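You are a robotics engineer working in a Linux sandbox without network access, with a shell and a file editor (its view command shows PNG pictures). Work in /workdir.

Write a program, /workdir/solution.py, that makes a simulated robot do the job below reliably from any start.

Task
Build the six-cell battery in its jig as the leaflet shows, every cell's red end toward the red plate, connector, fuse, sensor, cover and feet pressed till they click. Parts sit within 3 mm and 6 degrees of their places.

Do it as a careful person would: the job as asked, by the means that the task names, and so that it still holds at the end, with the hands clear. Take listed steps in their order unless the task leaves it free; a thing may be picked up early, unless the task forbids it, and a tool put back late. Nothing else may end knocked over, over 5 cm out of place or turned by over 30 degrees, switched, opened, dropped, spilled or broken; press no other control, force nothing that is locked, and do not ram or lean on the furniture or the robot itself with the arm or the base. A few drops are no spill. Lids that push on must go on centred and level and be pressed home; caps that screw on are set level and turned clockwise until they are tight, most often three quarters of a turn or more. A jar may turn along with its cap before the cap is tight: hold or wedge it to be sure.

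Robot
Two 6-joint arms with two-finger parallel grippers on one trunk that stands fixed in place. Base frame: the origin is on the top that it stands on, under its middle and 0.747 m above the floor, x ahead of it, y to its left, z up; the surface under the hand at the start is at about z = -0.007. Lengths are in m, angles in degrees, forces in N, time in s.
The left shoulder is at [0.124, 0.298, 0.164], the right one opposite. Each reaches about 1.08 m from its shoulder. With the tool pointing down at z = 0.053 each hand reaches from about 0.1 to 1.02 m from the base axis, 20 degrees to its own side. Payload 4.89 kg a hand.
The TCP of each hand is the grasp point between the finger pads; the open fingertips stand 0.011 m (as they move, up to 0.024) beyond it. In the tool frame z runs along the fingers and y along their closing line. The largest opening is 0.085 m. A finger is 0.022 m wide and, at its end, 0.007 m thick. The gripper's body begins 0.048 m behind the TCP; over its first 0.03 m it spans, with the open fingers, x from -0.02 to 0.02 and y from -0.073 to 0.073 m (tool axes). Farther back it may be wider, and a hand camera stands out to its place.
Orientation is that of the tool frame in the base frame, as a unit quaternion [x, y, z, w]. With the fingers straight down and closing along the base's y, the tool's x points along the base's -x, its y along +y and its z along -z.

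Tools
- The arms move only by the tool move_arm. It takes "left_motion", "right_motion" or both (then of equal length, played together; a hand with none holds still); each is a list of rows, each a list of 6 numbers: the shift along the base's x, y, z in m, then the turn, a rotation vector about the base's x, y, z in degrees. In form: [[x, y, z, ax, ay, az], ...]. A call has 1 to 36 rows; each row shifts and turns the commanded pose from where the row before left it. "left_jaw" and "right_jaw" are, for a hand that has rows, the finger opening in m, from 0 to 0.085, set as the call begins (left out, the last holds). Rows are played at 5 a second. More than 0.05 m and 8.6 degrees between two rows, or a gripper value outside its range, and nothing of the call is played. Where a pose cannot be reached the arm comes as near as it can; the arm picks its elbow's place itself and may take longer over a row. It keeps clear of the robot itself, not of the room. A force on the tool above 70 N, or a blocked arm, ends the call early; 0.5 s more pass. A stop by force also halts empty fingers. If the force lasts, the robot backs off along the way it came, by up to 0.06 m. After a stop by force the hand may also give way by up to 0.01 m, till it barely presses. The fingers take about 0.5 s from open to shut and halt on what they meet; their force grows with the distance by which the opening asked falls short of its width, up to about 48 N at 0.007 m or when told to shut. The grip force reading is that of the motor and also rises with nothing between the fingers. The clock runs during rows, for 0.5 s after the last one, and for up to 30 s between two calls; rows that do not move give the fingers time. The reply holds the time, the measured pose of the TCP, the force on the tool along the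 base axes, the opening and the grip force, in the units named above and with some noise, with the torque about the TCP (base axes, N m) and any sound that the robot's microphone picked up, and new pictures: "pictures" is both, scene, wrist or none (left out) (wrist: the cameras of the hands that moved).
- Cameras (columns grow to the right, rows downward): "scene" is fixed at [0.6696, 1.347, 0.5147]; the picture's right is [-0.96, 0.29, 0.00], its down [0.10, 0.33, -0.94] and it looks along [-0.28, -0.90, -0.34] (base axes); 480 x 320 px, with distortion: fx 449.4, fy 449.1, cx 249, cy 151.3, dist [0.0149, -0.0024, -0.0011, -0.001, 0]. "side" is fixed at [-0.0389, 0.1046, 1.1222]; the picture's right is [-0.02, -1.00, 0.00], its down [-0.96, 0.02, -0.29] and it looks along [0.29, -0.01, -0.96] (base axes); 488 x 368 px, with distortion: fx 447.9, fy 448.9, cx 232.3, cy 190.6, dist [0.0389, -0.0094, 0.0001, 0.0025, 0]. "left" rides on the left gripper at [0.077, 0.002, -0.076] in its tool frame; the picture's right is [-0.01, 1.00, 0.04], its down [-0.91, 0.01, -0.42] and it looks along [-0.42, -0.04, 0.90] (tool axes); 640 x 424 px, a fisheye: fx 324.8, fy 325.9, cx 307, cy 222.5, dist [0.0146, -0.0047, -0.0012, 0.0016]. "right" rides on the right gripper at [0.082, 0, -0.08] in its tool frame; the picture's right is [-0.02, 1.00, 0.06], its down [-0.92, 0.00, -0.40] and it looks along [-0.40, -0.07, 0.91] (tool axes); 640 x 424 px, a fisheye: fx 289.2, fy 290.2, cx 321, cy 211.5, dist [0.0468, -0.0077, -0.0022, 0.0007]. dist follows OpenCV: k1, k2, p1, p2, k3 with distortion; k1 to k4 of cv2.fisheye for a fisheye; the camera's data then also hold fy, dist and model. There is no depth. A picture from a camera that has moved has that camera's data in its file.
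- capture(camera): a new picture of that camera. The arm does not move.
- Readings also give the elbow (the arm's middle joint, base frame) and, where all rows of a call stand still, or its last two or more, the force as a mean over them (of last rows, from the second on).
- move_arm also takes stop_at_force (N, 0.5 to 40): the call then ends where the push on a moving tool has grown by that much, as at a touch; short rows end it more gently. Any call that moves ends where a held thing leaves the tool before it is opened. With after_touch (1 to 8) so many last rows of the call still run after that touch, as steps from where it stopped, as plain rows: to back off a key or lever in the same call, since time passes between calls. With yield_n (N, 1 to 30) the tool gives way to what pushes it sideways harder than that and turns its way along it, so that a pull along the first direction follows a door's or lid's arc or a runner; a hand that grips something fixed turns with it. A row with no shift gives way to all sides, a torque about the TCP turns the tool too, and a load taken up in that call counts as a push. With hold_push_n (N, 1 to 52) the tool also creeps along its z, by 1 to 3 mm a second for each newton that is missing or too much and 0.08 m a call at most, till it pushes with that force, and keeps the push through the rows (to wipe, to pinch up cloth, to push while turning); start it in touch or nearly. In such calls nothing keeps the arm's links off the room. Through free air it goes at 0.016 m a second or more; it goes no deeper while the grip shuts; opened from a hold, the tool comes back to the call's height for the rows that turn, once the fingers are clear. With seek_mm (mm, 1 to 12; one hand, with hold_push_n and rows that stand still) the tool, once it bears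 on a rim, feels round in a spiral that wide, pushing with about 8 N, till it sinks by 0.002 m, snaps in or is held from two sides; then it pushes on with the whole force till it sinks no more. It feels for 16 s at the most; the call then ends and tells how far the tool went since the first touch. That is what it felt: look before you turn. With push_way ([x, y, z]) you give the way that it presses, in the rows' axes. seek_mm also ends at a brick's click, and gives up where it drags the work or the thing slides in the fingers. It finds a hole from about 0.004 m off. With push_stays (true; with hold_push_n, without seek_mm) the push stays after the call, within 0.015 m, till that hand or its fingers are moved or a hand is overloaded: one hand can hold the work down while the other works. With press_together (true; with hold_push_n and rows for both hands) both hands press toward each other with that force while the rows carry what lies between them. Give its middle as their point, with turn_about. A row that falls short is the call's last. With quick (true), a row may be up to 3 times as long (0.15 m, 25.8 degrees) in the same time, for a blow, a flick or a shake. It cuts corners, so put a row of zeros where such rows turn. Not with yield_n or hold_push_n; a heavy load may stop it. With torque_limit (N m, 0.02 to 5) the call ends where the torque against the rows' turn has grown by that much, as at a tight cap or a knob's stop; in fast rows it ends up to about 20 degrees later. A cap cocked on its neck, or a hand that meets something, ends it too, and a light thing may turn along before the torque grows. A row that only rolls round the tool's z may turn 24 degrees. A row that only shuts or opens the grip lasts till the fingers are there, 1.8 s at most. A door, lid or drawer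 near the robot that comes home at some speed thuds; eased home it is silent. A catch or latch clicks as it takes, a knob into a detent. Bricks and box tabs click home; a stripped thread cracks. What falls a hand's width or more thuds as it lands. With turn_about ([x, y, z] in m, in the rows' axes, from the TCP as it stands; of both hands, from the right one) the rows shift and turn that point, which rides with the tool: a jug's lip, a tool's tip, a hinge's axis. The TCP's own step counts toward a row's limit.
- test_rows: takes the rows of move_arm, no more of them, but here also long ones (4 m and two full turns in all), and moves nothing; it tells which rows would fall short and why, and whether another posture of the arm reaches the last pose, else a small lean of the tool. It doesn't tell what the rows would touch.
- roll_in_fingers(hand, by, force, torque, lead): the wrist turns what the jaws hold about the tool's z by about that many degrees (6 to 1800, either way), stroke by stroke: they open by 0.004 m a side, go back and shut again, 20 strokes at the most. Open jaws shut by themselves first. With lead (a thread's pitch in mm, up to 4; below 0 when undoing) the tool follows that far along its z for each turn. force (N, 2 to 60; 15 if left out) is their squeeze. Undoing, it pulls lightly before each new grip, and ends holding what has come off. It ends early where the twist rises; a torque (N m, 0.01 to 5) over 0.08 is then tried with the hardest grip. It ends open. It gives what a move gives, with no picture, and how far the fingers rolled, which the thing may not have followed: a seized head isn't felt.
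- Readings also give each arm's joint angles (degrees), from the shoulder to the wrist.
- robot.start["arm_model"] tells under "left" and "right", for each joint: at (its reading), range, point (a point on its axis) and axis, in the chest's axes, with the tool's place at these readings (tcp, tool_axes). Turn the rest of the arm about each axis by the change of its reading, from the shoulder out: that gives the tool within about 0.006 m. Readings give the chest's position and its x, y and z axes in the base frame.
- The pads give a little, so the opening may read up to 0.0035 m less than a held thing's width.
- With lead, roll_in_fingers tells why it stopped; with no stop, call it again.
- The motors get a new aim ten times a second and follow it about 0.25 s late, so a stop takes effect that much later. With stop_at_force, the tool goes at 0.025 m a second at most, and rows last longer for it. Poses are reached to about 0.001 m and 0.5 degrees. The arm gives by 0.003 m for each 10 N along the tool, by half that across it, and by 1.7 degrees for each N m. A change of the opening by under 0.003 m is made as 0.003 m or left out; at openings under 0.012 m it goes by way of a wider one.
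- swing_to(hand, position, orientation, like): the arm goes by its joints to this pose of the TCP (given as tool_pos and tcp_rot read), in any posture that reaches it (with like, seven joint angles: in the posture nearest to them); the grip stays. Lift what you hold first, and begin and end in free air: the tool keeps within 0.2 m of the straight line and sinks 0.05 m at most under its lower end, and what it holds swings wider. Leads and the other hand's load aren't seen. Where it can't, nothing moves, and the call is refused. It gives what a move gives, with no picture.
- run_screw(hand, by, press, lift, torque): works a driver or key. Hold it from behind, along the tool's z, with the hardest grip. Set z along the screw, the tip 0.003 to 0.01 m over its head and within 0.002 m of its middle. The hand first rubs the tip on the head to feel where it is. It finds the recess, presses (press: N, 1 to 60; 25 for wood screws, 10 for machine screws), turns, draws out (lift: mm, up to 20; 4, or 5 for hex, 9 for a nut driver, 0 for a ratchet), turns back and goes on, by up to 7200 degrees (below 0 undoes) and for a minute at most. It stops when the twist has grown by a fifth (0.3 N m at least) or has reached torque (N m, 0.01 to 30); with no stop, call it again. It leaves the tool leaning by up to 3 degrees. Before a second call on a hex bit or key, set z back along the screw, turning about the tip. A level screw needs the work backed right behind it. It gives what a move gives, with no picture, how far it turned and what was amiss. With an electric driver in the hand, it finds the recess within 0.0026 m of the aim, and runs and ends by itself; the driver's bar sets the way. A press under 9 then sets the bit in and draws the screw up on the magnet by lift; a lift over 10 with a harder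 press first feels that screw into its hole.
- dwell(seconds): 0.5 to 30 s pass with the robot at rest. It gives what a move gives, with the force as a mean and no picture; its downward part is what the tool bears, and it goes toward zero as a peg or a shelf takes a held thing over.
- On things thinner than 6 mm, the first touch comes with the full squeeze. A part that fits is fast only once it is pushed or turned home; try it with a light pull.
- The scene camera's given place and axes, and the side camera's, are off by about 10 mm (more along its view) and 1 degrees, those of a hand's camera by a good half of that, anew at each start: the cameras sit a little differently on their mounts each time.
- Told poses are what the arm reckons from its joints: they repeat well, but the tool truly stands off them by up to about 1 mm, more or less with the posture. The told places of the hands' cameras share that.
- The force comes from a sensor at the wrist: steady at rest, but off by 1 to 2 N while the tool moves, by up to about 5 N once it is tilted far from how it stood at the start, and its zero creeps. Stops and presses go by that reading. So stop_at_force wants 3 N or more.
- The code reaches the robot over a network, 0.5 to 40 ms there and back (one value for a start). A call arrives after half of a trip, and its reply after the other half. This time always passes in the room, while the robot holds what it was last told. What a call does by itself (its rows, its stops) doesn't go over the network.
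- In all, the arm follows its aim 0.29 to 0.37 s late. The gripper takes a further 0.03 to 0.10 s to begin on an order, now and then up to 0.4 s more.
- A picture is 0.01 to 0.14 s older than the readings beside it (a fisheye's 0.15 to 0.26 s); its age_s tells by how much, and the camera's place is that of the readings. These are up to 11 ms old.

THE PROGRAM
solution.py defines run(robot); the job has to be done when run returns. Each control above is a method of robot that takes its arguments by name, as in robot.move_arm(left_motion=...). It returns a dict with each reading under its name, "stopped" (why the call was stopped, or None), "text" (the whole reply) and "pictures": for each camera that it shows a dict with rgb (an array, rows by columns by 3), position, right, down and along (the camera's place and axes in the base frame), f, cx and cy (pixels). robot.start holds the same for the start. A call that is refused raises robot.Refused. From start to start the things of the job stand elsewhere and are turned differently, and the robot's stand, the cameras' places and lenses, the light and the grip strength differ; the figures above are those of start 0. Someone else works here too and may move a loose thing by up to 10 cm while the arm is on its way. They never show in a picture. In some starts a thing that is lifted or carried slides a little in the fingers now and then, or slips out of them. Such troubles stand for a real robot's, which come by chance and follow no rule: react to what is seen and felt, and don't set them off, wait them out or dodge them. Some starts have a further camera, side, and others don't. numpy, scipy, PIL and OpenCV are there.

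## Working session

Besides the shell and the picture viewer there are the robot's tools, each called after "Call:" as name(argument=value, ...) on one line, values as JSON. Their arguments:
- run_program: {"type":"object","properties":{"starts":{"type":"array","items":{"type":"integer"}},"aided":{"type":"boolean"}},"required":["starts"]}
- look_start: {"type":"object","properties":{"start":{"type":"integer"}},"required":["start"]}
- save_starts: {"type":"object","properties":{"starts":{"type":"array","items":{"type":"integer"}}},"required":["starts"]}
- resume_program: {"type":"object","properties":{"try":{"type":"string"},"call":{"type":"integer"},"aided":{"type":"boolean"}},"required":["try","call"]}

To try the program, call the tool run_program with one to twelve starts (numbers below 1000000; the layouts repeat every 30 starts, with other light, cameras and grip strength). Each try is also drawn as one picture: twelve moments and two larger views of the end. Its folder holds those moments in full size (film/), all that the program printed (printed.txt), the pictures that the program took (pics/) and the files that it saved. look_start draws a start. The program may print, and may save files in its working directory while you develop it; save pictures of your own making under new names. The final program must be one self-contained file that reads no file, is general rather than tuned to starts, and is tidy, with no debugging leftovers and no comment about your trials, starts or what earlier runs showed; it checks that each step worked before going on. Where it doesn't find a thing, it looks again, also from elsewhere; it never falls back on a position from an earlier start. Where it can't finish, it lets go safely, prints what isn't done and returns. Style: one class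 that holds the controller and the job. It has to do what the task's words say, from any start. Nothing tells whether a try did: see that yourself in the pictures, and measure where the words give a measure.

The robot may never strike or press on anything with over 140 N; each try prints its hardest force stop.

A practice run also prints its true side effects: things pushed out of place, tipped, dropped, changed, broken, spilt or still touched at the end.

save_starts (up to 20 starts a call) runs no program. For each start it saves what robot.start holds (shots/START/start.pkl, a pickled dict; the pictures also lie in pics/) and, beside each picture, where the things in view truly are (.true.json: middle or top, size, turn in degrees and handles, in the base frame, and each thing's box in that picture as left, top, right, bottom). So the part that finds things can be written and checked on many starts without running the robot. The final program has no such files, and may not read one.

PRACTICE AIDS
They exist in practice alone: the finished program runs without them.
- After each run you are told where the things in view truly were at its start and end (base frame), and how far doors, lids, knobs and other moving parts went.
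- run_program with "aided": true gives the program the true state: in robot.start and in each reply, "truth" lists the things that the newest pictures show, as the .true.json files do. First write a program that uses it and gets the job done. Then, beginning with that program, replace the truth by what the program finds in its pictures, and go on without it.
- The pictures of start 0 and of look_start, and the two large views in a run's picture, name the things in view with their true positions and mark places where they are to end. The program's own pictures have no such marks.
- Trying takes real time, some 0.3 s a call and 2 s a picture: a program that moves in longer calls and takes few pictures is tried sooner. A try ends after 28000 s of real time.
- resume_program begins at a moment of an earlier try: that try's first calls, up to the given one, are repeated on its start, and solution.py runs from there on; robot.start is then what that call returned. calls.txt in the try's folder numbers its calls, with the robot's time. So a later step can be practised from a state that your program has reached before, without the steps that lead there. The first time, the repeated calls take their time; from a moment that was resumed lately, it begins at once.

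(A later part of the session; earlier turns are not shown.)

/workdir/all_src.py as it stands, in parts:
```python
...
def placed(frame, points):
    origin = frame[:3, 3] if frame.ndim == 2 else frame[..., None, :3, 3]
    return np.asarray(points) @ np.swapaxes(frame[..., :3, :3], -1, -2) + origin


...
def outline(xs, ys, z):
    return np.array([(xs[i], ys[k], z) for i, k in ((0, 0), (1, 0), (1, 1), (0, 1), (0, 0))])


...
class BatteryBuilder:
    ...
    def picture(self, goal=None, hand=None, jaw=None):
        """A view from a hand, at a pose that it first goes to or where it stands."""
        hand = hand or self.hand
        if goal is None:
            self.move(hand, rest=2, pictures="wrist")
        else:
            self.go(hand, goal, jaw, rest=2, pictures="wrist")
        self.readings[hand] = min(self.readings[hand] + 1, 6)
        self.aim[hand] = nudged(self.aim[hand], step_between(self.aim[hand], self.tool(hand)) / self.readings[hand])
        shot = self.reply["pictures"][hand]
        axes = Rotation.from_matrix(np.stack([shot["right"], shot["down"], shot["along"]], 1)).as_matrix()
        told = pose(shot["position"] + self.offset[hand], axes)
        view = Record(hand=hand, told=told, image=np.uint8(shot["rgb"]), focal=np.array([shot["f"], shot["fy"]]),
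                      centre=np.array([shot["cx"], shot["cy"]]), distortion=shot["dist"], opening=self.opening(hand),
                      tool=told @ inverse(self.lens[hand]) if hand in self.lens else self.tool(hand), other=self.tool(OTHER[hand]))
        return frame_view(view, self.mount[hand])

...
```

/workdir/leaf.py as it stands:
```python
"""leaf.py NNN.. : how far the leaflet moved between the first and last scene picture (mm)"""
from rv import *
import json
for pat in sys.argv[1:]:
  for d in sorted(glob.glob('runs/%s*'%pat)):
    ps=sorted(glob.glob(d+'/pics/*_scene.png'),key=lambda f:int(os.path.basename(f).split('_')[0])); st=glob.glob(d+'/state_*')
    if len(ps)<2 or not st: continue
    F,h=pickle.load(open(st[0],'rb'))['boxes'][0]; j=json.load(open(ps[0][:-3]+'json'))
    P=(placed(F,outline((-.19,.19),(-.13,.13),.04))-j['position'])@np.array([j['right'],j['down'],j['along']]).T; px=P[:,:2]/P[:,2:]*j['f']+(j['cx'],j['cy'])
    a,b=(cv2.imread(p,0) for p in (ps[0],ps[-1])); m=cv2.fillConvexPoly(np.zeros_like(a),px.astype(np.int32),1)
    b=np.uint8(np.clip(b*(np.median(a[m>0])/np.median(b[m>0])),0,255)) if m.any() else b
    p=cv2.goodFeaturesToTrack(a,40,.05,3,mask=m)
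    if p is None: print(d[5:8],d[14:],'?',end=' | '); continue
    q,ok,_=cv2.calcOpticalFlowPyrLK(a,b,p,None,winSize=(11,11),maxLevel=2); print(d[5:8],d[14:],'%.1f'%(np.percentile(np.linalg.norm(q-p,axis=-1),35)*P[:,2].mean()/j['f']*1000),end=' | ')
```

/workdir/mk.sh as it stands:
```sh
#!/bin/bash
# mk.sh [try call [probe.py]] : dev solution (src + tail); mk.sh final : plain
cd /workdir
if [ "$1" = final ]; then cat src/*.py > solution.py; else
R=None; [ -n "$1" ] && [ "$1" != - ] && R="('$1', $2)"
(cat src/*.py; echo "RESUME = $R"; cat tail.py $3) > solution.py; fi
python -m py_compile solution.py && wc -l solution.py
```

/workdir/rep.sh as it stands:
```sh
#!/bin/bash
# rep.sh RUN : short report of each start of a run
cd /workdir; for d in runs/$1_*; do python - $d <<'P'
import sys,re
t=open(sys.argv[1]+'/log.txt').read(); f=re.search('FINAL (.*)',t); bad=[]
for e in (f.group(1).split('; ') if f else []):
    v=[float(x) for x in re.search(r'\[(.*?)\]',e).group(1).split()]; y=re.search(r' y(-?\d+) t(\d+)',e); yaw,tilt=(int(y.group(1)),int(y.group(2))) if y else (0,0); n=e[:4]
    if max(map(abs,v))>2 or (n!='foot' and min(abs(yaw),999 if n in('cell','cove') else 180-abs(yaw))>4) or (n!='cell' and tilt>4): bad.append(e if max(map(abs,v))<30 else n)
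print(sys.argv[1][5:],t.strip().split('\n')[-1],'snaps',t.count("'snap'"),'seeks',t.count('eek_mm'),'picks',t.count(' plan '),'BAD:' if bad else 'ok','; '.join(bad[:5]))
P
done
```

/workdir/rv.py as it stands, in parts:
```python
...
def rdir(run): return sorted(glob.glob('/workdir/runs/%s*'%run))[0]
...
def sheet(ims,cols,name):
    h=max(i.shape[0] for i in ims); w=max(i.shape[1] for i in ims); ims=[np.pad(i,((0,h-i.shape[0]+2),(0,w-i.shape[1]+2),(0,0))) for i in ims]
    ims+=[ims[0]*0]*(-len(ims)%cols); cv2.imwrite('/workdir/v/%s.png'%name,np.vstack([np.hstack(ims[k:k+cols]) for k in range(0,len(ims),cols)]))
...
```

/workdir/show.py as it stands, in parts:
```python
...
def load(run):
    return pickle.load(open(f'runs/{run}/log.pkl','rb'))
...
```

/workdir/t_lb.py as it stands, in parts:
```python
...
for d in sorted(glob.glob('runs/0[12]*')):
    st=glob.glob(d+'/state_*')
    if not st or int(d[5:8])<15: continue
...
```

```bash
cd /workdir; cat src/g_find.py; sed -n 72,96p src/i_job.py
```

```text
    # ------------------------------------------------------------ finding parts

    def settled(self, model, frames):
        """The poses, raised or lowered till the model touches the bare bench; the very rim of a step doesn't count."""
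        points = placed(frames, np.vstack([model.corners, model.points]))
        return shifted(frames, (under(self.footing, points) - points[..., 2]).max(-1)[..., None] * EZ)

    def beneath(self, part):
        """The loose parts over which a part has come to lie."""
        earlier = itertools.takewhile(lambda other: other is not part, self.parts)
        return [other for other in earlier if other.seat is None
                and overlap(altered(part, frame=shifted(part.frame, (other.frame - part.frame)[2, 3] * EZ)), other, 0.04, -MM)]

    def rest_on(self, props, views):
        """Counts some loose parts as bench for the search that follows; returns the views for it."""
        self.map_battery(props)
        return [discounted(view, props) for view in views]

    def cut_outs(self, kind, spot, views, skip=None):
        """Up to three near views of a spot from different sides, marked for a kind of part."""
        points = np.vstack([spot + CORNERS * kind.model.half.max() * [0.6, 0.6, 0], [spot] * 4])
        rays = np.array([view.camera[:3, 3] - spot for view in views])
        worth = np.array([sample(view.clear, project(view, points)).mean() ** 3 for view in views]) * rays[:, 2] / dot(rays, rays) ** 1.5
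        others = [(part.kind.model, part.frame) for part in without(self.parts, skip, *self.fixed) if np.linalg.norm(part.frame[:3, 3] - spot) < 0.3]
        chosen = []
        while not chosen or len(chosen) < 3 and worth.max() > 0:
            chosen.append(marked(altered(views[worth.argmax()], rim=self.rim), kind.model, spot, others))
            worth *= np.minimum(np.linalg.norm(unit(rays) - unit(rays[worth.argmax()]), axis=1), 0.7)
        return chosen

    def search(self, kind, spot, views):
        """For each way in which a kind of part can rest, its likeliest rough poses near a spot."""
        model, size = kind.model, kind.model.half.max()
        slope = min(50 * np.ptp(under(self.ground, spot + lattice((-size, size), (-size, size), 0, size / 6))) / size, 50) * (size < 0.06)

        def frames(values, rest):
            axes = turn(values[:, 2:3] * EZ) @ turn(values[:, 3:] @ [EX, EY]) @ rest
            return self.settled(model, pose(spot + values[:, :2] @ [EX, EY], axes))

        found = []
        for rest in kind.rests:
            half, stride = np.abs(rest) @ model.half, 0.002 + size / 12
            values = self.chance.uniform(-1, 1, (int((100 + 6000 * size) * (1 + slope / 30)), 5)) * np.r_[0.8 * half[:2], 180, slope, slope]
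            values[:int(100 + 6000 * size), 3:] = 0
            values[:, :2] = (turn(values[:, 2:3] * EZ)[:, :2, :2] @ values[:, :2, None])[..., 0]
            noise = np.r_[stride, stride, 75 * stride / size, np.minimum(0.14 / half[1::-1], 5) + slope / 8]
            for step in np.geomspace(1, 0.0004 / stride, int(6 + 110 * size)):
                trials = frames(values, rest)
                merit, share = pose_scores(model, trials, views)
                if step < 0.7 and share.max() < 0:
                    break
                merit -= np.abs(merit).max() * 0.015 * trials[:, 2, 3] / MM
                best = values[np.argsort(-merit)[:int(4 + 12 * step)]]
                change = self.chance.normal(0, step * noise, (80, 5)) * (self.chance.random((80, 5)) < 0.7)
                change[::5, 2] += 180
                values = np.vstack([best, self.chance.choice(best, 80) + change])
            found += [frames(values[:1], rest)[0] @ pose(axes=flip) for flip in kind.flips if (rest @ flip - rest)[2, 2] > -0.7]
        return found

    def levelled(self, kind, frame):
        """The nearest pose in which a part rests without leaning."""
        ups = np.array([(rest @ flip @ twin)[2] for rest in kind.rests for flip in kind.flips for twin in kind.twins])
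        up = frame[:3, :3] @ ups[np.argmax(ups @ frame[2, :3])]
        return self.settled(kind.model, nudged(frame, np.r_[0, 0, 0, unit(np.cross(up, EZ)) * np.degrees(np.arccos(min(up[2], 1)))]))

    def identify(self, kind, guesses, views, hops=0):
        """The part at the best of some poses once they are fitted; hops are further guesses made round the best."""
        model, found = kind.model, []
        jumps = np.r_[np.minimum(1 + 0.1 * model.half / MM, 7), np.minimum(0.15 / model.half[[1, 0, 0]], 8)]
        for guess in list(guesses) + [None] * hops:
            if guess is None:
                guess = found[0].frame @ nudged(pose(), self.chance.normal(0, jumps) * (self.chance.random(6) < (0.8, 0.4, 0.4, 0.4, 0.3, 0.3)))
            free = self.refine(model, guess, views)
            level = self.refine(model, self.levelled(kind, free[0]), views, SLIDING)
            flat = np.ptp(under(self.ground, placed(level[0], model.points))) < MM
            fits = [(*level, 1), (*free, 0.5 if flat else 0.75)]
            if not flat:
                fits.append((*self.refine(model, self.settled(model, free[0]), views, SLIDING), 0.92))
            for (frame, support, odds), evidence, share in zip(fits, *pose_scores(model, np.array([fit[0] for fit in fits]), views)):
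                found.append(Record(kind=kind, frame=frame, evidence=evidence * support ** 1.5 * odds, trust=share + support - 0.4, seat=None, presses=0))
            found.sort(key=lambda part: -part.evidence)
        return found[0]

    def refine(self, model, frame, views, spread=(3, 3, 1.5, 4, 4, 5), windows=(5, 3, 2)):
        """The pose with the model's edges drawn onto those of the views, and how well they agree."""
        blockers = [(part.kind.model, part.frame) for part in self.fixed if box_gap(frame[:3, 3], part.frame, part.kind.model.half) < 0.02]
        step, support = fit_edges(lambda values: [(view, view.camera, model, nudged(frame, values), blockers) for view in views],
                                  spread, windows)
        return nudged(frame, step), support.mean()

    def sightings(self, kind, views, count):
        """Searches the spots where the views show a kind's colour; the likeliest come first."""
        def hint(view):
            like = np.maximum(likeness(kind.colour, view.shades), likeness(kind.colour, view.shades, SIDE_LIGHT))
            return like * np.maximum(view.odd, 0.7 * dot(view.grain, view.grain) * view.sure * view.bench)

        chart, spots = self.top_view(views, hint, self.level + 0.01)
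        taken = np.full(MAP_SHAPE, -1, np.float32)
        for part in without(self.parts, *self.fixed):
            stamp(taken, part.kind.model, part.frame)
        chart[widened(taken[::2, ::2], 4) > -1] = 0
        size = kind.model.half.max()
        chart = cv2.GaussianBlur(chart, (0, 0), min(size / (5 * MM), 5))
        peaks = np.flatnonzero((chart == widened(chart, int(6 + 150 * size))) & (chart > 0.06 * chart.max() + 0.005))
        peaks = peaks[np.argsort(-chart.flat[peaks])[:count]]
        for spot in spots.reshape(-1, 3)[peaks]:
            near = self.cut_outs(kind, spot, views)
            part = self.identify(kind, self.search(kind, spot, near), near)
            part.trust -= 0.15 * sum(name == kind.name and np.linalg.norm(part.frame[:3, 3] - place) < 0.015 for name, place in self.dismissed)
            part.trust -= 0.3 * sum(any(overlap(part, other, share, 0) for other in self.loose()) for share in (0.05, 0.4))
            yield part

    def missing(self, name):
        return max(len(self.kinds[name].seats) - sum(part.kind.name == name for part in self.parts), 0)

    def take_stock(self, views, faintest=0.27):
        """Adds the missing parts that the views show; where kinds compete for a spot the better fit wins."""
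        large, bright = ("cover", "shell"), ("plus plate", "fuse", "sensor")
        for names, least, heaped in ((large, 0.3, False), (large, 0.3, True), (("cell",), 0.4, False), (bright, 0.45, False),
                                     (self.kinds, 0.5, False), (self.kinds, 0.5, True), (self.kinds, faintest, False)):
            shown = self.rest_on(self.loose() * heaped, views)
            found = [part for name in names if self.missing(name)
                     for part in self.sightings(self.kinds[name], shown, self.missing(name) + (16 if least == faintest else 6))
                     if part.trust > min(least, 0.27)]
            rivals = []
            for part in sorted(found, key=lambda part: -part.evidence):
                group = next((group for group in rivals if overlap(part, group[0])), None)
                if group:
                    group.append(part)
                else:
                    rivals.append([part])
            wanted = [name for name in names for _ in range(self.missing(name))]
            picks = [[next((part for part in group if part.kind.name == name), None) for group in rivals] for name in wanted]
            merits = np.array([[part.trust * max(part.evidence, 1) / max(group[0].evidence, 1) if part else 0
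                                for part, group in zip(row, rivals)] for row in picks], ndmin=2)
            self.parts += [picks[row][column] for row, column in zip(*linear_sum_assignment(-merits)) if merits[row, column] > least]

    def look_round(self, spot):
        """Adds the missing parts that two wide views of a spot show."""
        first = self.look(spot, None, 12, 0.29)
        second = self.look(spot, heading(spot - first.camera[:3, 3]) + 70, 22, 0.29)
        self.take_stock([self.read(first), self.read(second)], 0.4)

    def find_again(self, part, spot):
        """Forgets where a part was, and looks for it round a spot."""
        self.parts = without(self.parts, part)
        self.look_round(spot)

    def check_jig(self):
        """Looks for parts that have come to lie on the jig; each is taken for the nearest one of its kind."""
        known, self.parts = self.parts, self.fitted()
        try:
            self.look_round(self.jig[:3, 3])
            seen, strays = self.loose(), self.on_jig()
        finally:
            self.parts = known
        for stray in strays:
            alike = sorted(self.loose(stray.kind.name), key=lambda part: np.linalg.norm((part.frame - stray.frame)[:3, 3]))
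            if alike and (overlap(stray, alike[0]) or not self.missing(stray.kind.name)):
                self.parts = without(self.parts, alike[0])
        self.parts, self.jig_checked = self.parts + strays, True
        for part in seen:
            if self.missing(part.kind.name) and not any(overlap(part, other, 0.05) for other in self.parts):
                self.parts.append(part)

    def fetch(self, name):
        """The likeliest and nearest loose part of a kind; if none is known, the bench is searched anew, then the trays and the jig."""
        for search in (lambda: self.survey(self.chance.uniform(-3, 15)), self.comb, None):
            if self.loose(name):
                return min(self.loose(name), key=lambda part: np.linalg.norm(part.frame[:3, 3] - BASE[self.hand]) - 3 * min(part.trust, 0.5))
            if search:
                self.take_stock([self.read(view) for view in search()], 0.15)
        raise RuntimeError(f"no {name} was found")

    def comb(self):
        """Close, slanting views of the trays and the jig, on which some parts hardly show."""
        views = []
        for spot in placed(self.jig, COMBED):
            with contextlib.suppress(RuntimeError):
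                views.append(self.look(spot, self.chance.uniform(0, 360), 32, 0.2))
        return views

    def recognise(self, kind, part, views):
        """What close views show of a kind of part at the place of a known one."""
        spot = part.frame[:3, 3]
        views = self.cut_outs(kind, spot, views, part)
        seats = [shifted(self.seat_pose(kind, seat), proud * EZ) for seat in self.free_seats(kind) for proud in (0, 0.004, 0.008)]
        guesses = [frame for frame in [part.frame] + seats if np.linalg.norm(frame[:3, 3] - spot) < 0.03]
        found = self.identify(kind, self.search(kind, spot, views) + guesses, views, 14)
        if kind.sign:
            found.frame = self.right_way_round(kind, found.frame, views)
        if kind.axis is not None:
            rolled = found.frame @ pose(axes=turn(np.outer(range(0, 360, 2), kind.axis)))
            found.frame = rolled[np.argmax(rolled[:, 2, 2] - rolled[:, 2, 0])]
        return found

    def examine(self, part):
        """Pins a loose part down, what it is and which way round it lies, from close views on both its long sides and on an end."""
        kind, spot = part.kind, part.frame[:3, 3]
        side = heading(part.frame[:3, 0 if abs(part.frame[2, 0]) < 0.7 else 2]) + 90 + self.chance.uniform(-15, 15)
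        side += 180 * (abs(wrapped(side - heading(self.aim[self.hand][:3, 0]))) > 90)
        end = 90 * np.sign(wrapped(heading(BASE[self.hand] - spot) - side))
        views = [self.read(self.look(spot, side + way, slant, 0.145 + 0.4 * kind.model.half[0])) for way, slant in ((0, 38), (end, 20), (180, 38))]
        views = self.rest_on(self.beneath(part), views)
        found = self.recognise(kind, part, views)
        if kind.name in LOOK_ALIKES and found.trust < 0.7:
            rivals = [self.recognise(self.kinds[name], part, views) for name in LOOK_ALIKES if name != kind.name and self.free_seats(self.kinds[name])]
            found = max([rival for rival in rivals if rival.trust > 0.35 and rival.evidence > 1.3 * found.evidence] or [found], key=lambda each: each.evidence)
        if found.kind is not kind or found.trust < (0.19 if part.presses or self.seat_under(found) is None else 0.05):
            self.parts += [found] * (found.kind is not kind and not any(overlap(found, other) for other in self.parts if other.kind is found.kind))
            self.find_again(part, spot)
            self.dismissed.append((kind.name, spot))
            raise RuntimeError(f"the {kind.name} wasn't where it had been seen")
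        part.frame, part.trust = found.frame, found.trust

    def right_way_round(self, kind, frame, views):
        """Of the poses with the same outline, the one that puts a part's print where the views show it."""
        def clearness(flip):
            marks = [lettering(kind.sign, flip @ pose(axes=twin), view) for twin in kind.twins for view in views]
            return max([mark for mark in marks if mark is not None] + [0.9] * int(flip[2, 2] < -0.7), default=1 + 0.05 * flip[2, 2])

        best = max(frame @ pose(axes=np.array(kind.flips)), key=clearness)
        return self.identify(kind, [best], views).frame

    def confirm(self, part, view):
        """Corrects a part's pose from the hand that is about to take it."""
        kind, spot = part.kind, part.frame[:3, 3]
        views = self.cut_outs(kind, spot, self.rest_on(self.beneath(part), [view]), part)
        frame, support = self.refine(kind.model, part.frame, views, SLIDING, (6, 4, 3, 2))
        if support + pose_scores(kind.model, frame[None], views)[1][0] < 0.42:
            self.find_again(part, spot)
            raise RuntimeError(f"the {kind.name} has moved")
        part.frame = frame
        return error

    def set_down(self, goal):
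        """Puts the held part down on the bench at a pose."""
        hand, load = self.hand, self.load
        self.sight_load(self.picture(self.hovering(goal @ inverse(load.held), 0.015)))
        hover, touch = self.aim[hand], self.lower(goal @ inverse(load.held), 0.005, 0.004)
        if touch is not None and touch > 0.006:
            self.move(hand, [hover])
            raise RuntimeError(f"something lies where the {load.part.kind.name} was to go")
        self.load, load.part.frame, load.part.presses = None, goal, 0
        self.move(hand, jaw=load.width + RELEASE, rest=2)
        self.move(hand, [self.hovering(self.aim[hand])], load.opening)

    def feel_in(self, place, clear, mouth, beyond):
        """Lowers the held part toward its place, and beside it for as long as it lands on a rim.

        Returns the place over which it has entered, or None.
        """
        hand, touches = self.hand, []
        spots = shifted(place, PECKS @ place[:3, :2].T * (MM, MM, 0))
        for count in range(len(spots) + 1):
            rim = max([0] + [each for each in touches if each < clear + 0.005])
            inside = max(mouth, min(mouth + 0.0015, rim - 0.0007), min(mouth + 0.004, rim - 0.0045))
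            last = count == len(spots) or min(touches, default=inside) < inside
```

```bash
cd /workdir; grep -n "UNSEEN\|BLIND_HEIGHT" src/*.py; cat par.sh; ./mk.sh; cp -r src old/src_022; df -h /workdir | tail -1; free -m
```

```text
src/e_robot.py:7:UNSEEN = [(pose((0.5, -1.12, 0)), np.array([2, 0.5, 2])), (pose((1, 0, 0)), np.array([0.5, 2, 0.28]))]
src/e_robot.py:9:BLIND_HEIGHT, TRAVEL_HEIGHT, STEEPEST = 0.34, 0.042, -0.44
src/e_robot.py:28:        self.boxes = UNSEEN
src/f_bench.py:171:                self.move(hand, [shifted(self.aim[hand], max(BLIND_HEIGHT - self.aim[hand][2, 3], MM) * EZ)])
src/f_bench.py:187:            self.boxes = UNSEEN
#!/bin/bash
# usage: par.sh script.py args...  (splits args over 2 procs)
export OMP_NUM_THREADS=1 OPENBLAS_NUM_THREADS=1 OPENCV_FOR_THREADS_NUM=1
f=$1; shift; a=(); b=(); i=0
for x in "$@"; do if ((i++%2)); then b+=($x); else a+=($x); fi; done
(python $f "${a[@]}" 2>&1 & python $f "${b[@]}" 2>&1; wait) | sort -s -n -k1,1
2137 solution.py
/dev/vda        252G  9.4G   72G  12% /
               total        used        free      shared  buff/cache   available
Mem:            3983         318        3718          13         142        3665
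Swap:              0           0           0
```

Call:
run_program(starts=[68,77,79,89,104,75,76], aided=true)

```text
start 68: the program ran to its end; ended at 1273 s after 1138 calls; force stops 0; side effects: none; picture: runs/023_start68/film.png
truly, at the start (base frame, m): battery shell middle [0.606, 0.369, 0.005], turned -54.0 degrees; minus plate middle [0.464, 0.088, 0.0], turned 150.0 degrees; link plate middle [0.314, 0.447, 0.006], turned -63.0 degrees; link plate middle [0.257, 0.361, 0.0], turned -69.0 degrees; plus plate middle [0.213, 0.467, 0.0], turned 118.0 degrees; battery cell middle [0.23, -0.192, 0.006], turned 131.0 degrees; battery cell middle [0.425, -0.394, 0.006], turned 120.0 degrees; battery cell middle [0.435, -0.001, 0.0], turned -172.0 degrees; battery cell middle [0.446, -0.492, 0.0], turned -129.0 degrees; battery cell middle [0.501, -0.242, 0.0], turned -121.0 degrees; battery cell middle [0.211, -0.319, 0.006], turned -60.0 degrees; protection board middle [0.302, -0.143, 0.006], turned 23.0 degrees; battery connector middle [0.133, 0.089, -0.005], turned -61.0 degrees; thermal fuse middle [0.373, -0.334, 0.001], turned -167.0 degrees; heat sensor middle [0.413, -0.054, -0.005], turned -36.0 degrees; battery cover middle [0.429, 0.344, 0.003], turned 84.0 degrees
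truly, at the end (base frame, m): battery shell middle [0.338, 0.055, 0.011], turned -100.0 degrees; minus plate middle [0.352, 0.166, 0.013], turned -100.0 degrees; battery cell middle [0.332, -0.019, 0.014], turned -100.0 degrees; battery cell middle [0.334, 0.131, 0.014], turned -100.0 degrees; battery cell middle [0.344, 0.054, 0.014], turned -100.0 degrees; battery cell middle [0.322, 0.058, 0.014], turned -100.0 degrees; battery cell middle [0.308, -0.016, 0.014], turned -100.0 degrees; battery cell middle [0.357, 0.128, 0.014], turned -100.0 degrees; protection board middle [0.368, 0.097, 0.014], turned 80.0 degrees; battery connector middle [0.358, 0.033, 0.015], turned -100.0 degrees; battery cover middle [0.338, 0.055, 0.02], turned -100.0 degrees; rubber foot middle [0.344, -0.044, 0.028], turned 170.0 degrees; rubber foot middle [0.377, 0.147, 0.028], turned 51.0 degrees; leaflet middle [0.62, 0.024, 0.12], turned -100.0 degrees
plus plate: there is no free way for the right arm
The battery is built.

start 77: the program ran to its end; ended at 1504 s after 1237 calls; force stops 0; side effects: none; picture: runs/023_start77/film.png
truly, at the start (base frame, m): battery shell middle [0.389, 0.038, 0.014], turned -68.0 degrees; minus plate middle [0.235, -0.145, 0.001], turned 148.0 degrees; link plate middle [0.115, 0.105, 0.007], turned -158.0 degrees; link plate middle [0.225, 0.103, 0.013], turned -129.0 degrees; plus plate middle [0.017, 0.211, 0.007], turned -121.0 degrees; battery cell middle [0.451, -0.401, 0.014], turned -106.0 degrees; battery cell middle [0.411, -0.303, 0.014], turned 159.0 degrees; battery cell middle [0.12, -0.266, 0.008], turned -83.0 degrees; battery cell middle [0.427, -0.667, 0.008], turned 43.0 degrees; battery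 cell middle [0.44, -0.163, 0.008], turned -62.0 degrees; battery cell middle [0.387, -0.7, 0.008], turned -26.0 degrees; protection board middle [0.214, -0.06, 0.014], turned 173.0 degrees; battery connector middle [0.376, -0.445, 0.009], turned -141.0 degrees; thermal fuse middle [0.363, -0.532, 0.009], turned -83.0 degrees; heat sensor middle [0.291, -0.4, 0.009], turned -42.0 degrees; battery cover middle [0.456, 0.258, 0.01], turned -19.0 degrees
truly, at the end (base frame, m): battery shell middle [0.313, -0.142, 0.019], turned -83.0 degrees; minus plate middle [0.294, -0.03, 0.021], turned 96.0 degrees; link plate middle [0.303, -0.105, 0.021], turned 96.0 degrees; link plate middle [0.312, -0.18, 0.021], turned -83.0 degrees; plus plate middle [0.321, -0.255, 0.021], turned -83.0 degrees; battery cell middle [0.287, -0.068, 0.021], turned -83.0 degrees; battery cell middle [0.328, -0.216, 0.021], turned -83.0 degrees; battery cell middle [0.311, -0.066, 0.021], turned -83.0 degrees; battery cell middle [0.305, -0.218, 0.021], turned -83.0 degrees; battery cell middle [0.319, -0.141, 0.021], turned -83.0 degrees; battery cell middle [0.296, -0.144, 0.021], turned -83.0 degrees; protection board middle [0.331, -0.093, 0.021], turned 97.0 degrees; battery connector middle [0.339, -0.158, 0.023], turned -83.0 degrees; thermal fuse middle [0.342, -0.19, 0.021], turned 97.0 degrees; heat sensor middle [0.345, -0.213, 0.021], turned -84.0 degrees; battery cover middle [0.313, -0.142, 0.028], turned -83.0 degrees
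minus plate: a finger landed on something beside the minus plate
connector: the fingers didn't close on the connector
connector: the connector wasn't where it had been seen
foot: there is no free way for the left arm
The battery is built.

start 79: the program ran to its end; ended at 1600 s after 1376 calls; force stops 0; side effects: none; picture: runs/023_start79/film.png
truly, at the start (base frame, m): battery shell middle [0.526, 0.383, 0.011], turned 58.0 degrees; minus plate middle [0.484, 0.203, 0.005], turned 31.0 degrees; link plate middle [0.236, 0.536, 0.005], turned 54.0 degrees; link plate middle [0.253, 0.387, 0.003], turned -7.0 degrees; plus plate middle [0.282, 0.449, 0.011], turned 3.0 degrees; battery cell middle [0.429, 0.005, 0.005], turned 123.0 degrees; battery cell middle [0.253, -0.307, 0.011], turned 5.0 degrees; battery cell middle [0.499, -0.377, 0.005], turned -13.0 degrees; battery cell middle [0.199, 0.012, 0.005], turned 66.0 degrees; battery cell middle [0.495, -0.213, 0.005], turned -88.0 degrees; battery cell middle [0.337, -0.111, 0.011], turned -25.0 degrees; protection board middle [0.441, 0.121, 0.005], turned -47.0 degrees; battery connector middle [0.188, -0.297, 0.006], turned -60.0 degrees; thermal fuse middle [0.309, -0.252, 0.006], turned -14.0 degrees; battery cover middle [0.367, 0.417, 0.008], turned 77.0 degrees; rubber foot middle [0.414, -0.257, 0.01], turned -20.0 degrees
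truly, at the end (base frame, m): battery shell middle [0.319, 0.079, 0.015], turned -97.0 degrees; minus plate middle [0.327, 0.184, 0.017], turned -97.0 degrees; link plate middle [0.318, 0.114, 0.017], turned -97.0 degrees; battery cell middle [0.324, 0.078, 0.018], turned -97.0 degrees; battery cell middle [0.312, 0.15, 0.018], turned -97.0 degrees; battery cell middle [0.295, 0.011, 0.018], turned -97.0 degrees; battery cell middle [0.333, 0.148, 0.018], turned -97.0 degrees; battery cell middle [0.303, 0.08, 0.018], turned -97.0 degrees; battery cell middle [0.317, 0.008, 0.018], turned -97.0 degrees; protection board middle [0.346, 0.12, 0.018], turned -97.0 degrees; battery connector middle [0.339, 0.058, 0.02], turned -97.0 degrees; thermal fuse middle [0.335, 0.029, 0.018], turned -97.0 degrees; battery cover middle [0.319, 0.079, 0.024], turned -97.0 degrees; rubber foot middle [0.329, -0.015, 0.031], turned 156.0 degrees; rubber foot middle [0.352, 0.167, 0.031], turned 34.0 degrees; leaflet middle [0.634, 0.044, 0.134], turned -92.0 degrees
shell: the left arm stopped short: stopped in row 5 (left hand): the held thing left the tool; the commanded pose is now the measured one
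link plate: the left arm stopped short: stopped in row 3 (left hand): the held thing left the tool; the commanded pose is now the measured one
cell: the right arm stopped short: stopped in row 10 (right hand): the held thing left the tool; the commanded pose is now the measured one
foot: the fingers didn't close on the foot
foot: the foot wasn't where it had been seen
The battery is built.

start 89: the simulator could not run this start; take another

start 104: the program ran to its end; ended at 2528 s after 2045 calls; force stops 16, the hardest at 174 N; side effects: none; picture: runs/023_start104/film.png
truly, at the start (base frame, m): battery shell middle [0.253, 0.491, 0.015], turned -73.0 degrees; minus plate middle [0.098, 0.6, 0.014], turned -139.0 degrees; link plate middle [0.469, 0.55, 0.008], turned -136.0 degrees; link plate middle [0.165, 0.274, 0.008], turned 28.0 degrees; plus plate middle [0.217, 0.657, 0.001], turned -121.0 degrees; battery cell middle [0.434, -0.315, 0.008], turned -177.0 degrees; battery cell middle [0.261, -0.017, 0.017], turned 96.0 degrees; battery cell middle [0.134, -0.006, 0.008], turned 62.0 degrees; battery cell middle [0.393, 0.142, 0.008], turned 84.0 degrees; battery cell middle [0.15, -0.124, 0.008], turned 68.0 degrees; battery cell middle [0.499, -0.24, 0.015], turned -168.0 degrees; protection board middle [0.136, 0.074, 0.008], turned -156.0 degrees; battery connector middle [0.377, 0.069, 0.003], turned 106.0 degrees; thermal fuse middle [0.528, -0.163, 0.009], turned -105.0 degrees; heat sensor middle [0.371, -0.036, 0.009], turned -132.0 degrees; battery cover middle [0.316, 0.628, 0.011], turned -81.0 degrees
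truly, at the end (base frame, m): battery shell middle [0.276, 0.182, 0.02], turned -78.0 degrees; minus plate middle [0.246, 0.294, 0.022], turned 102.0 degrees; link plate middle [0.279, 0.144, 0.022], turned -78.0 degrees; link plate middle [0.262, 0.219, 0.022], turned 102.0 degrees; plus plate middle [0.295, 0.068, 0.022], turned 102.0 degrees; battery cell middle [0.259, 0.178, 0.022], turned -78.0 degrees; battery cell middle [0.282, 0.183, 0.022], turned -78.0 degrees; battery cell middle [0.266, 0.259, 0.022], turned -78.0 degrees; battery cell middle [0.243, 0.254, 0.022], turned -78.0 degrees; battery cell middle [0.297, 0.108, 0.022], turned -78.0 degrees; battery cell middle [0.275, 0.104, 0.022], turned -78.0 degrees; protection board middle [0.289, 0.234, 0.022], turned 102.0 degrees; battery connector middle [0.303, 0.168, 0.024], turned -78.0 degrees; thermal fuse middle [0.31, 0.137, 0.022], turned 102.0 degrees; heat sensor middle [0.315, 0.113, 0.022], turned -78.0 degrees; battery cover middle [0.276, 0.182, 0.029], turned -78.0 degrees
link plate: the left arm stopped short: stopped in row 11 (left hand): the held thing left the tool; the commanded pose is now the measured one
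link plate: a finger landed on something beside the link plate
link plate: the fingers didn't close on the link plate
link plate: the link plate has moved
link plate: the left arm stopped short: stopped in row 3 (left hand): the force on the tool passed its limit at 70 N (the readings are from after the stop); the commanded pose is now the measured one
link plate: the link plate wasn't where it had been seen
link plate: something lies where the link plate was to go
link plate: the left arm stopped short: stopped in row 2 (left hand): the held thing left the tool; the commanded pose is now the measured one
link plate: the link plate wasn't where it had been seen
link plate: the link plate wasn't where it had been seen
link plate: the link plate wasn't where it had been seen
link plate: the link plate has moved
link plate: a finger landed on something beside the link plate
link plate: the link plate wasn't where it had been seen
link plate: the link plate wasn't where it had been seen
link plate: the left arm stopped short: stopped in row 22 (left hand): the arm was blocked (forearm on something outside); the commanded pose is now the measured one
connector: a finger landed on something beside the connector
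connector: a finger landed on something beside the connector
connector: a finger landed on something beside the connector
connector: a finger landed on something beside the connector
connector: a finger landed on something beside the connector
connector: a finger landed on something beside the connector
connector: a finger landed on something beside the connector
connector: a finger landed on something beside the connector
connector: a finger landed on something beside the connector
connector: a finger landed on something beside the connector
connector: something lies where the connector was to go
fuse: the left arm stopped short: stopped in row 17 (left hand): the held thing left the tool; the commanded pose is now the measured one
The battery is built.

start 75: the simulator could not run this start; take another

start 76: the program ran to its end; ended at 1251 s after 1123 calls; force stops 0; side effects: none; picture: runs/023_start76/film.png
truly, at the start (base frame, m): battery shell middle [0.322, 0.361, 0.013], turned -78.0 degrees; minus plate middle [0.164, 0.074, 0.006], turned 128.0 degrees; link plate middle [0.217, 0.326, 0.012], turned 105.0 degrees; link plate middle [0.221, 0.232, 0.012], turned 119.0 degrees; plus plate middle [0.159, 0.277, 0.006], turned -162.0 degrees; battery cell middle [0.328, -0.146, 0.013], turned 44.0 degrees; battery cell middle [0.256, -0.31, 0.013], turned -173.0 degrees; battery cell middle [0.351, -0.415, 0.013], turned -52.0 degrees; battery cell middle [0.409, -0.042, 0.006], turned 81.0 degrees; battery cell middle [0.529, -0.259, 0.01], turned -13.0 degrees; battery cell middle [0.237, -0.197, 0.013], turned 95.0 degrees; protection board middle [0.208, -0.259, 0.01], turned 172.0 degrees; battery connector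 middle [0.382, -0.246, 0.007], turned -18.0 degrees; thermal fuse middle [0.334, -0.327, 0.007], turned -10.0 degrees; heat sensor middle [0.232, -0.06, 0.001], turned -30.0 degrees; battery cover middle [0.492, 0.403, 0.008], turned -6.0 degrees
truly, at the end (base frame, m): battery shell middle [0.317, 0.03, 0.017], turned -86.0 degrees; minus plate middle [0.303, 0.142, 0.019], turned -86.0 degrees; link plate middle [0.309, 0.067, 0.019], turned 94.0 degrees; link plate middle [0.314, -0.008, 0.019], turned 94.0 degrees; plus plate middle [0.319, -0.084, 0.019], turned -86.0 degrees; battery cell middle [0.322, 0.029, 0.02], turned -86.0 degrees; battery cell middle [0.294, 0.103, 0.02], turned -86.0 degrees; battery cell middle [0.317, 0.106, 0.02], turned -86.0 degrees; battery cell middle [0.305, -0.048, 0.02], turned -86.0 degrees; battery cell middle [0.328, -0.045, 0.02], turned -86.0 degrees; protection board middle [0.336, 0.078, 0.02], turned -86.0 degrees; battery connector middle [0.341, 0.012, 0.022], turned -86.0 degrees; thermal fuse middle [0.343, -0.019, 0.02], turned -86.0 degrees; heat sensor middle [0.345, -0.043, 0.02], turned -86.0 degrees; battery cover middle [0.317, 0.03, 0.027], turned -86.0 degrees; rubber foot middle [0.347, -0.067, 0.035], turned 173.0 degrees
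cell: the right arm stopped short: stopped in row 23 (right hand): the held thing left the tool; the commanded pose is now the measured one
The battery is built.
```

```bash
cd /workdir; ./rep.sh 023 | cut -c1-600; python leaf.py 023; echo; grep -n '!!' runs/023_start104/log.txt | cut -c1-150 | head -40; cat lg.sh
```

```text
023_start104 2044 2528s done wall 2348 cpu 382 snaps 6 seeks 0 picks 52 ok 
023_start68 1137 1273s done wall 1245 cpu 170 snaps 6 seeks 0 picks 23 ok 
023_start76 1122 1251s done wall 1278 cpu 196 snaps 6 seeks 0 picks 22 BAD: foot [0.2 0.3 2.6] y-101 t0
023_start77 1236 1504s done wall 1402 cpu 226 snaps 6 seeks 0 picks 28 ok 
023_start79 1375 1600s done wall 1524 cpu 227 snaps 6 seeks 0 picks 31 BAD: foot [1.1 0.1 15.6] y-107 t0
023 104 85.2 | 023 68 0.8 | 023 76 0.1 | 023 77 0.2 | 023 79 38.0 | 
58:281 401s !! link plate: the left arm stopped short: stopped in row 11 (left hand): the held thing left the tool; the commanded pose is now the meas
67:307 436s !! link plate: a finger landed on something beside the link plate
76:333 472s !! link plate: the fingers didn't close on the link plate
82:354 497s !! link plate: the link plate has moved
113:468 633s !! link plate: the left arm stopped short: stopped in row 3 (left hand): the force on the tool passed its limit at 70 N (the readings are
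120:489 658s !! link plate: the link plate wasn't where it had been seen
133:528 712s !! link plate: something lies where the link plate was to go
155:591 796s !! link plate: the left arm stopped short: stopped in row 2 (left hand): the held thing left the tool; the commanded pose is now the meas
162:618 827s !! link plate: the link plate wasn't where it had been seen
167:639 854s !! link plate: the link plate wasn't where it had been seen
171:657 876s !! link plate: the link plate wasn't where it had been seen
178:678 903s !! link plate: the link plate has moved
189:710 948s !! link plate: a finger landed on something beside the link plate
196:731 972s !! link plate: the link plate wasn't where it had been seen
209:776 1022s !! link plate: the link plate wasn't where it had been seen
215:794 1048s !! link plate: the left arm stopped short: stopped in row 22 (left hand): the arm was blocked (forearm on something outside); the comman
374:1037 1336s !! connector: a finger landed on something beside the connector
390:1060 1369s !! connector: a finger landed on something beside the connector
405:1080 1391s !! connector: a finger landed on something beside the connector
421:1103 1421s !! connector: a finger landed on something beside the connector
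436:1123 1447s !! connector: a finger landed on something beside the connector
452:1146 1478s !! connector: a finger landed on something beside the connector
467:1166 1501s !! connector: a finger landed on something beside the connector
483:1189 1532s !! connector: a finger landed on something beside the connector
498:1209 1555s !! connector: a finger landed on something beside the connector
514:1232 1586s !! connector: a finger landed on something beside the connector
562:1302 1684s !! connector: something lies where the connector was to go
660:1445 1859s !! fuse: the left arm stopped short: stopped in row 17 (left hand): the held thing left the tool; the commanded pose is now the measure
1068:2044 2528s !! The battery is built.
#!/bin/bash
# lg.sh run from to : log lines between call numbers (press lines squeezed)
python - "$@" <<'P'
import sys,re,glob
a,b=int(sys.argv[2]),int(sys.argv[3]); out=[]; pr=False
for l in open(glob.glob('/workdir/runs/%s*'%sys.argv[1])[0]+'/log.txt'):
    w=l.split()
    if not a<=int(w[0])<=b: continue
    m=re.match(r'\d+ \d+s +[lr] \[(\S+) (\S+) (\S+)\] F \[(\S+) (\S+) (\S+)\] open \S+ *$',l)
    if m:
        t='%s@%s(%s,%s)'%(m[6],m[3],m[4],m[5])
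        if pr: out[-1]+=' '+t
        else: out.append(w[0]+' '+t)
        pr=True; continue
    pr=False
    if '-q' in sys.argv and ('_jaw' in l or 'confirmed' in l or ' jig ' in l): continue
    out.append((w[0]+' '+' '.join(w[2:])).replace('it sank and bears again, or is held from two sides','SANK').replace('tool went since the first touch','went')[:200])
print('\n'.join(out))
P
```

View /workdir/runs/023_start104/film.png

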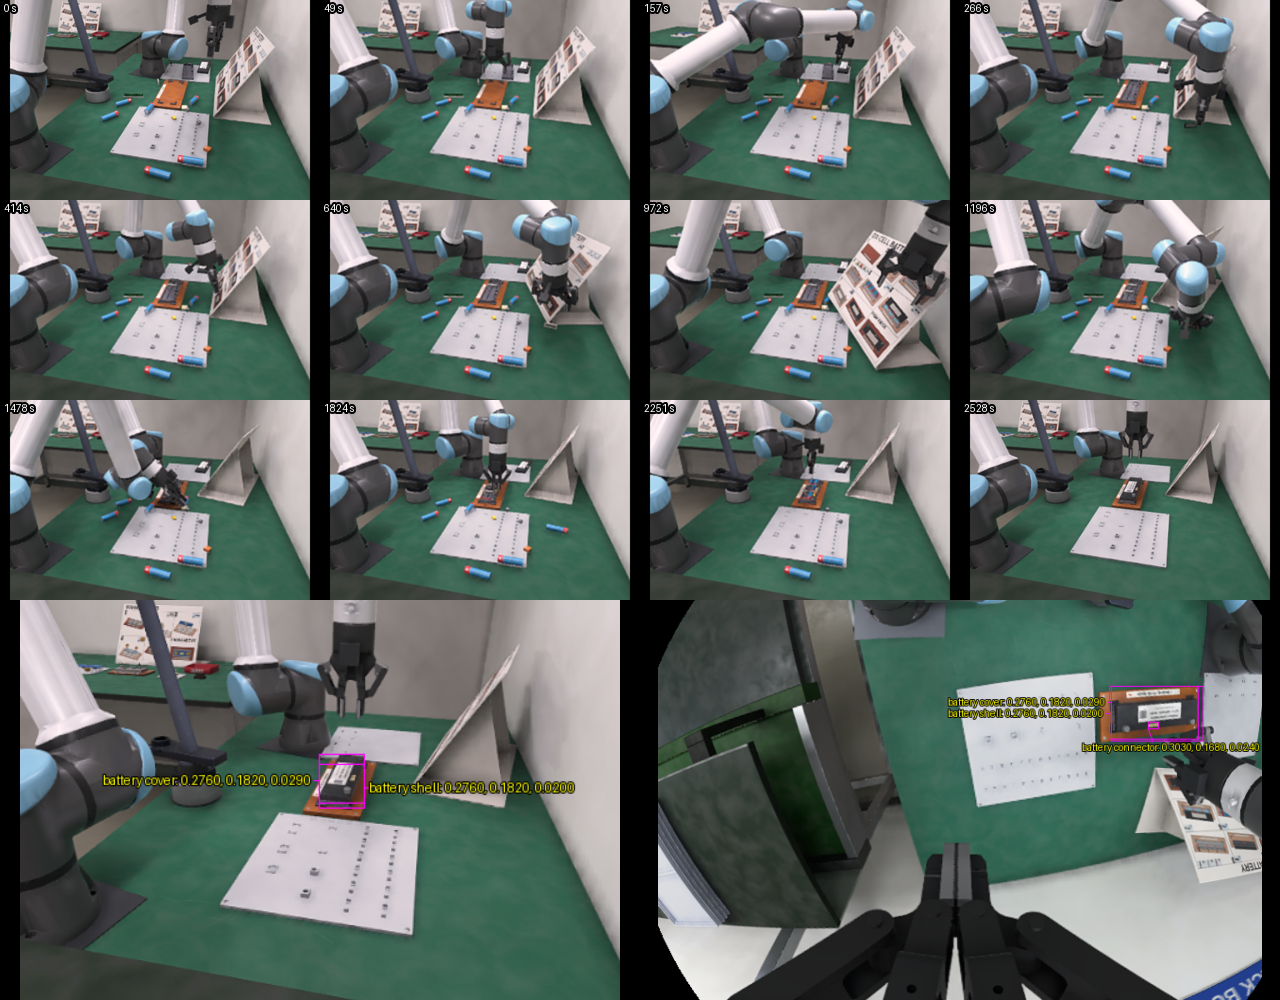

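```bash
cd /workdir; cat > t_lf.py <<'E'
"""leaflet box drawn on the first scene picture"""
from rv import *
import json
ims=[]
for pat in sys.argv[1:]:
    d=rdir(pat); st=glob.glob(d+'/state_*'); ps=sorted(glob.glob(d+'/pics/*_scene.png'),key=lambda f:int(os.path.basename(f).split('_')[0]))
    F,h=pickle.load(open(st[0],'rb'))['boxes'][0]; j=json.load(open(ps[0][:-3]+'json')); im=cv2.imread(ps[0])
    P=(placed(F,outline(h[0]-.016,h[1]-.012,.04))-j['position'])@np.array([j['right'],j['down'],j['along']]).T; px=P[:,:2]/P[:,2:]*j['f']+(j['cx'],j['cy'])
    cv2.polylines(im,[cv2.convexHull(px.astype(np.int32))],True,(0,0,255),1); c=np.clip(px.mean(0).astype(int),(90,90),(390,230)); im=im[c[1]-90:c[1]+90,c[0]-90:c[0]+90].copy()
    cv2.putText(im,pat.replace('_start',' '),(2,12),0,.45,(0,255,255)); ims.append(im)
sheet(ims,8,'x')
E
python t_lf.py $(ls runs | grep -E '^0(19|20|21|23)' | while read d; do ls runs/$d/state_* >/dev/null 2>&1 && echo $d; done) 015_start44 017_start45 017_start46 017_start50 017_start53 017_start55 016_start48 016_start51; grep -n "def leaflet_model" -A10 src/c_parts.py
```

```text
42:def leaflet_model():
43-    """The leaflet on its stand, from the middle of its front edge on the table."""
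44-    sheet = block(204, (0, 290), (-2, 0)) @ turn(EX, 60.7).T + (0, 0, 2)
45-    return build_model([("white", sheet), ("grey", block(204, (2, 186), (0, 3)))], piece=12)
46-
47-
48-def leaflet_boxes(stand):
49-    """Boxes, as (pose, half sizes), that hold the leaflet and the strut behind it; the stand's pose carries its scale."""
50-    size = np.linalg.norm(stand[:3, 0])
51-    sheet, strut = pose(axes=turn(EX, 60.7)) @ pose((0, 0.145, -0.04)), pose((0, 0.14, 0.085))
52-    return [(scaled(stand @ frame, 1 / size), size * np.array(half) + 0.01)Traceback (most recent call last):
  File "/workdir/t_lf.py", line 8, in <module>
    P=(placed(F,outline(h[0]-.016,h[1]-.012,.04))-j['position'])@np.array([j['right'],j['down'],j['along']]).T; px=P[:,:2]/P[:,2:]*j['f']+(j['cx'],j['cy'])
                ~~~~~~~^^^^^^^^^^^^^^^^^^^^^^^^^
  File "/workdir/all_src.py", line 263, in outline
    return np.array([(xs[i], ys[k], z) for i, k in ((0, 0), (1, 0), (1, 1), (0, 1), (0, 0))])
                      ~~^^^
IndexError: invalid index to scalar variable.
```

View /workdir/v/x.png

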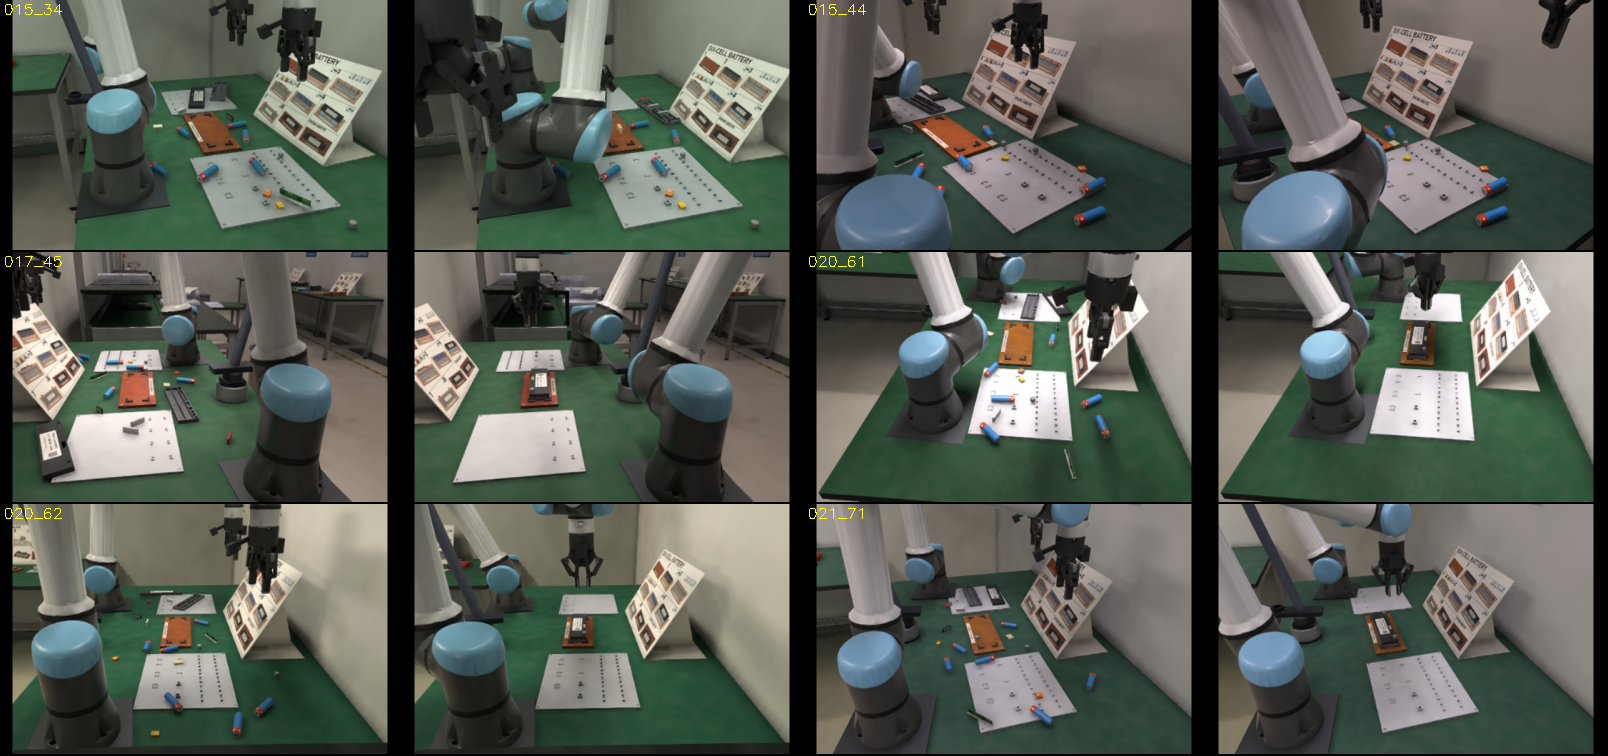

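```bash
cd /workdir; sed -i 's/outline(h\[0\]-.016,h\[1\]-.012,.04)/CORNERS*(h[0]-.012,h[1]-.012,0)+.04*EZ/' t_lf.py; python t_lf.py $(ls runs | grep -E '^0(19|20|21|23)' | while read d; do ls runs/$d/state_* >/dev/null 2>&1 && echo $d; done) 015_start44 017_start45 017_start46 017_start50 017_start53 017_start55 016_start48 016_start51
```

```text
(no output)
```

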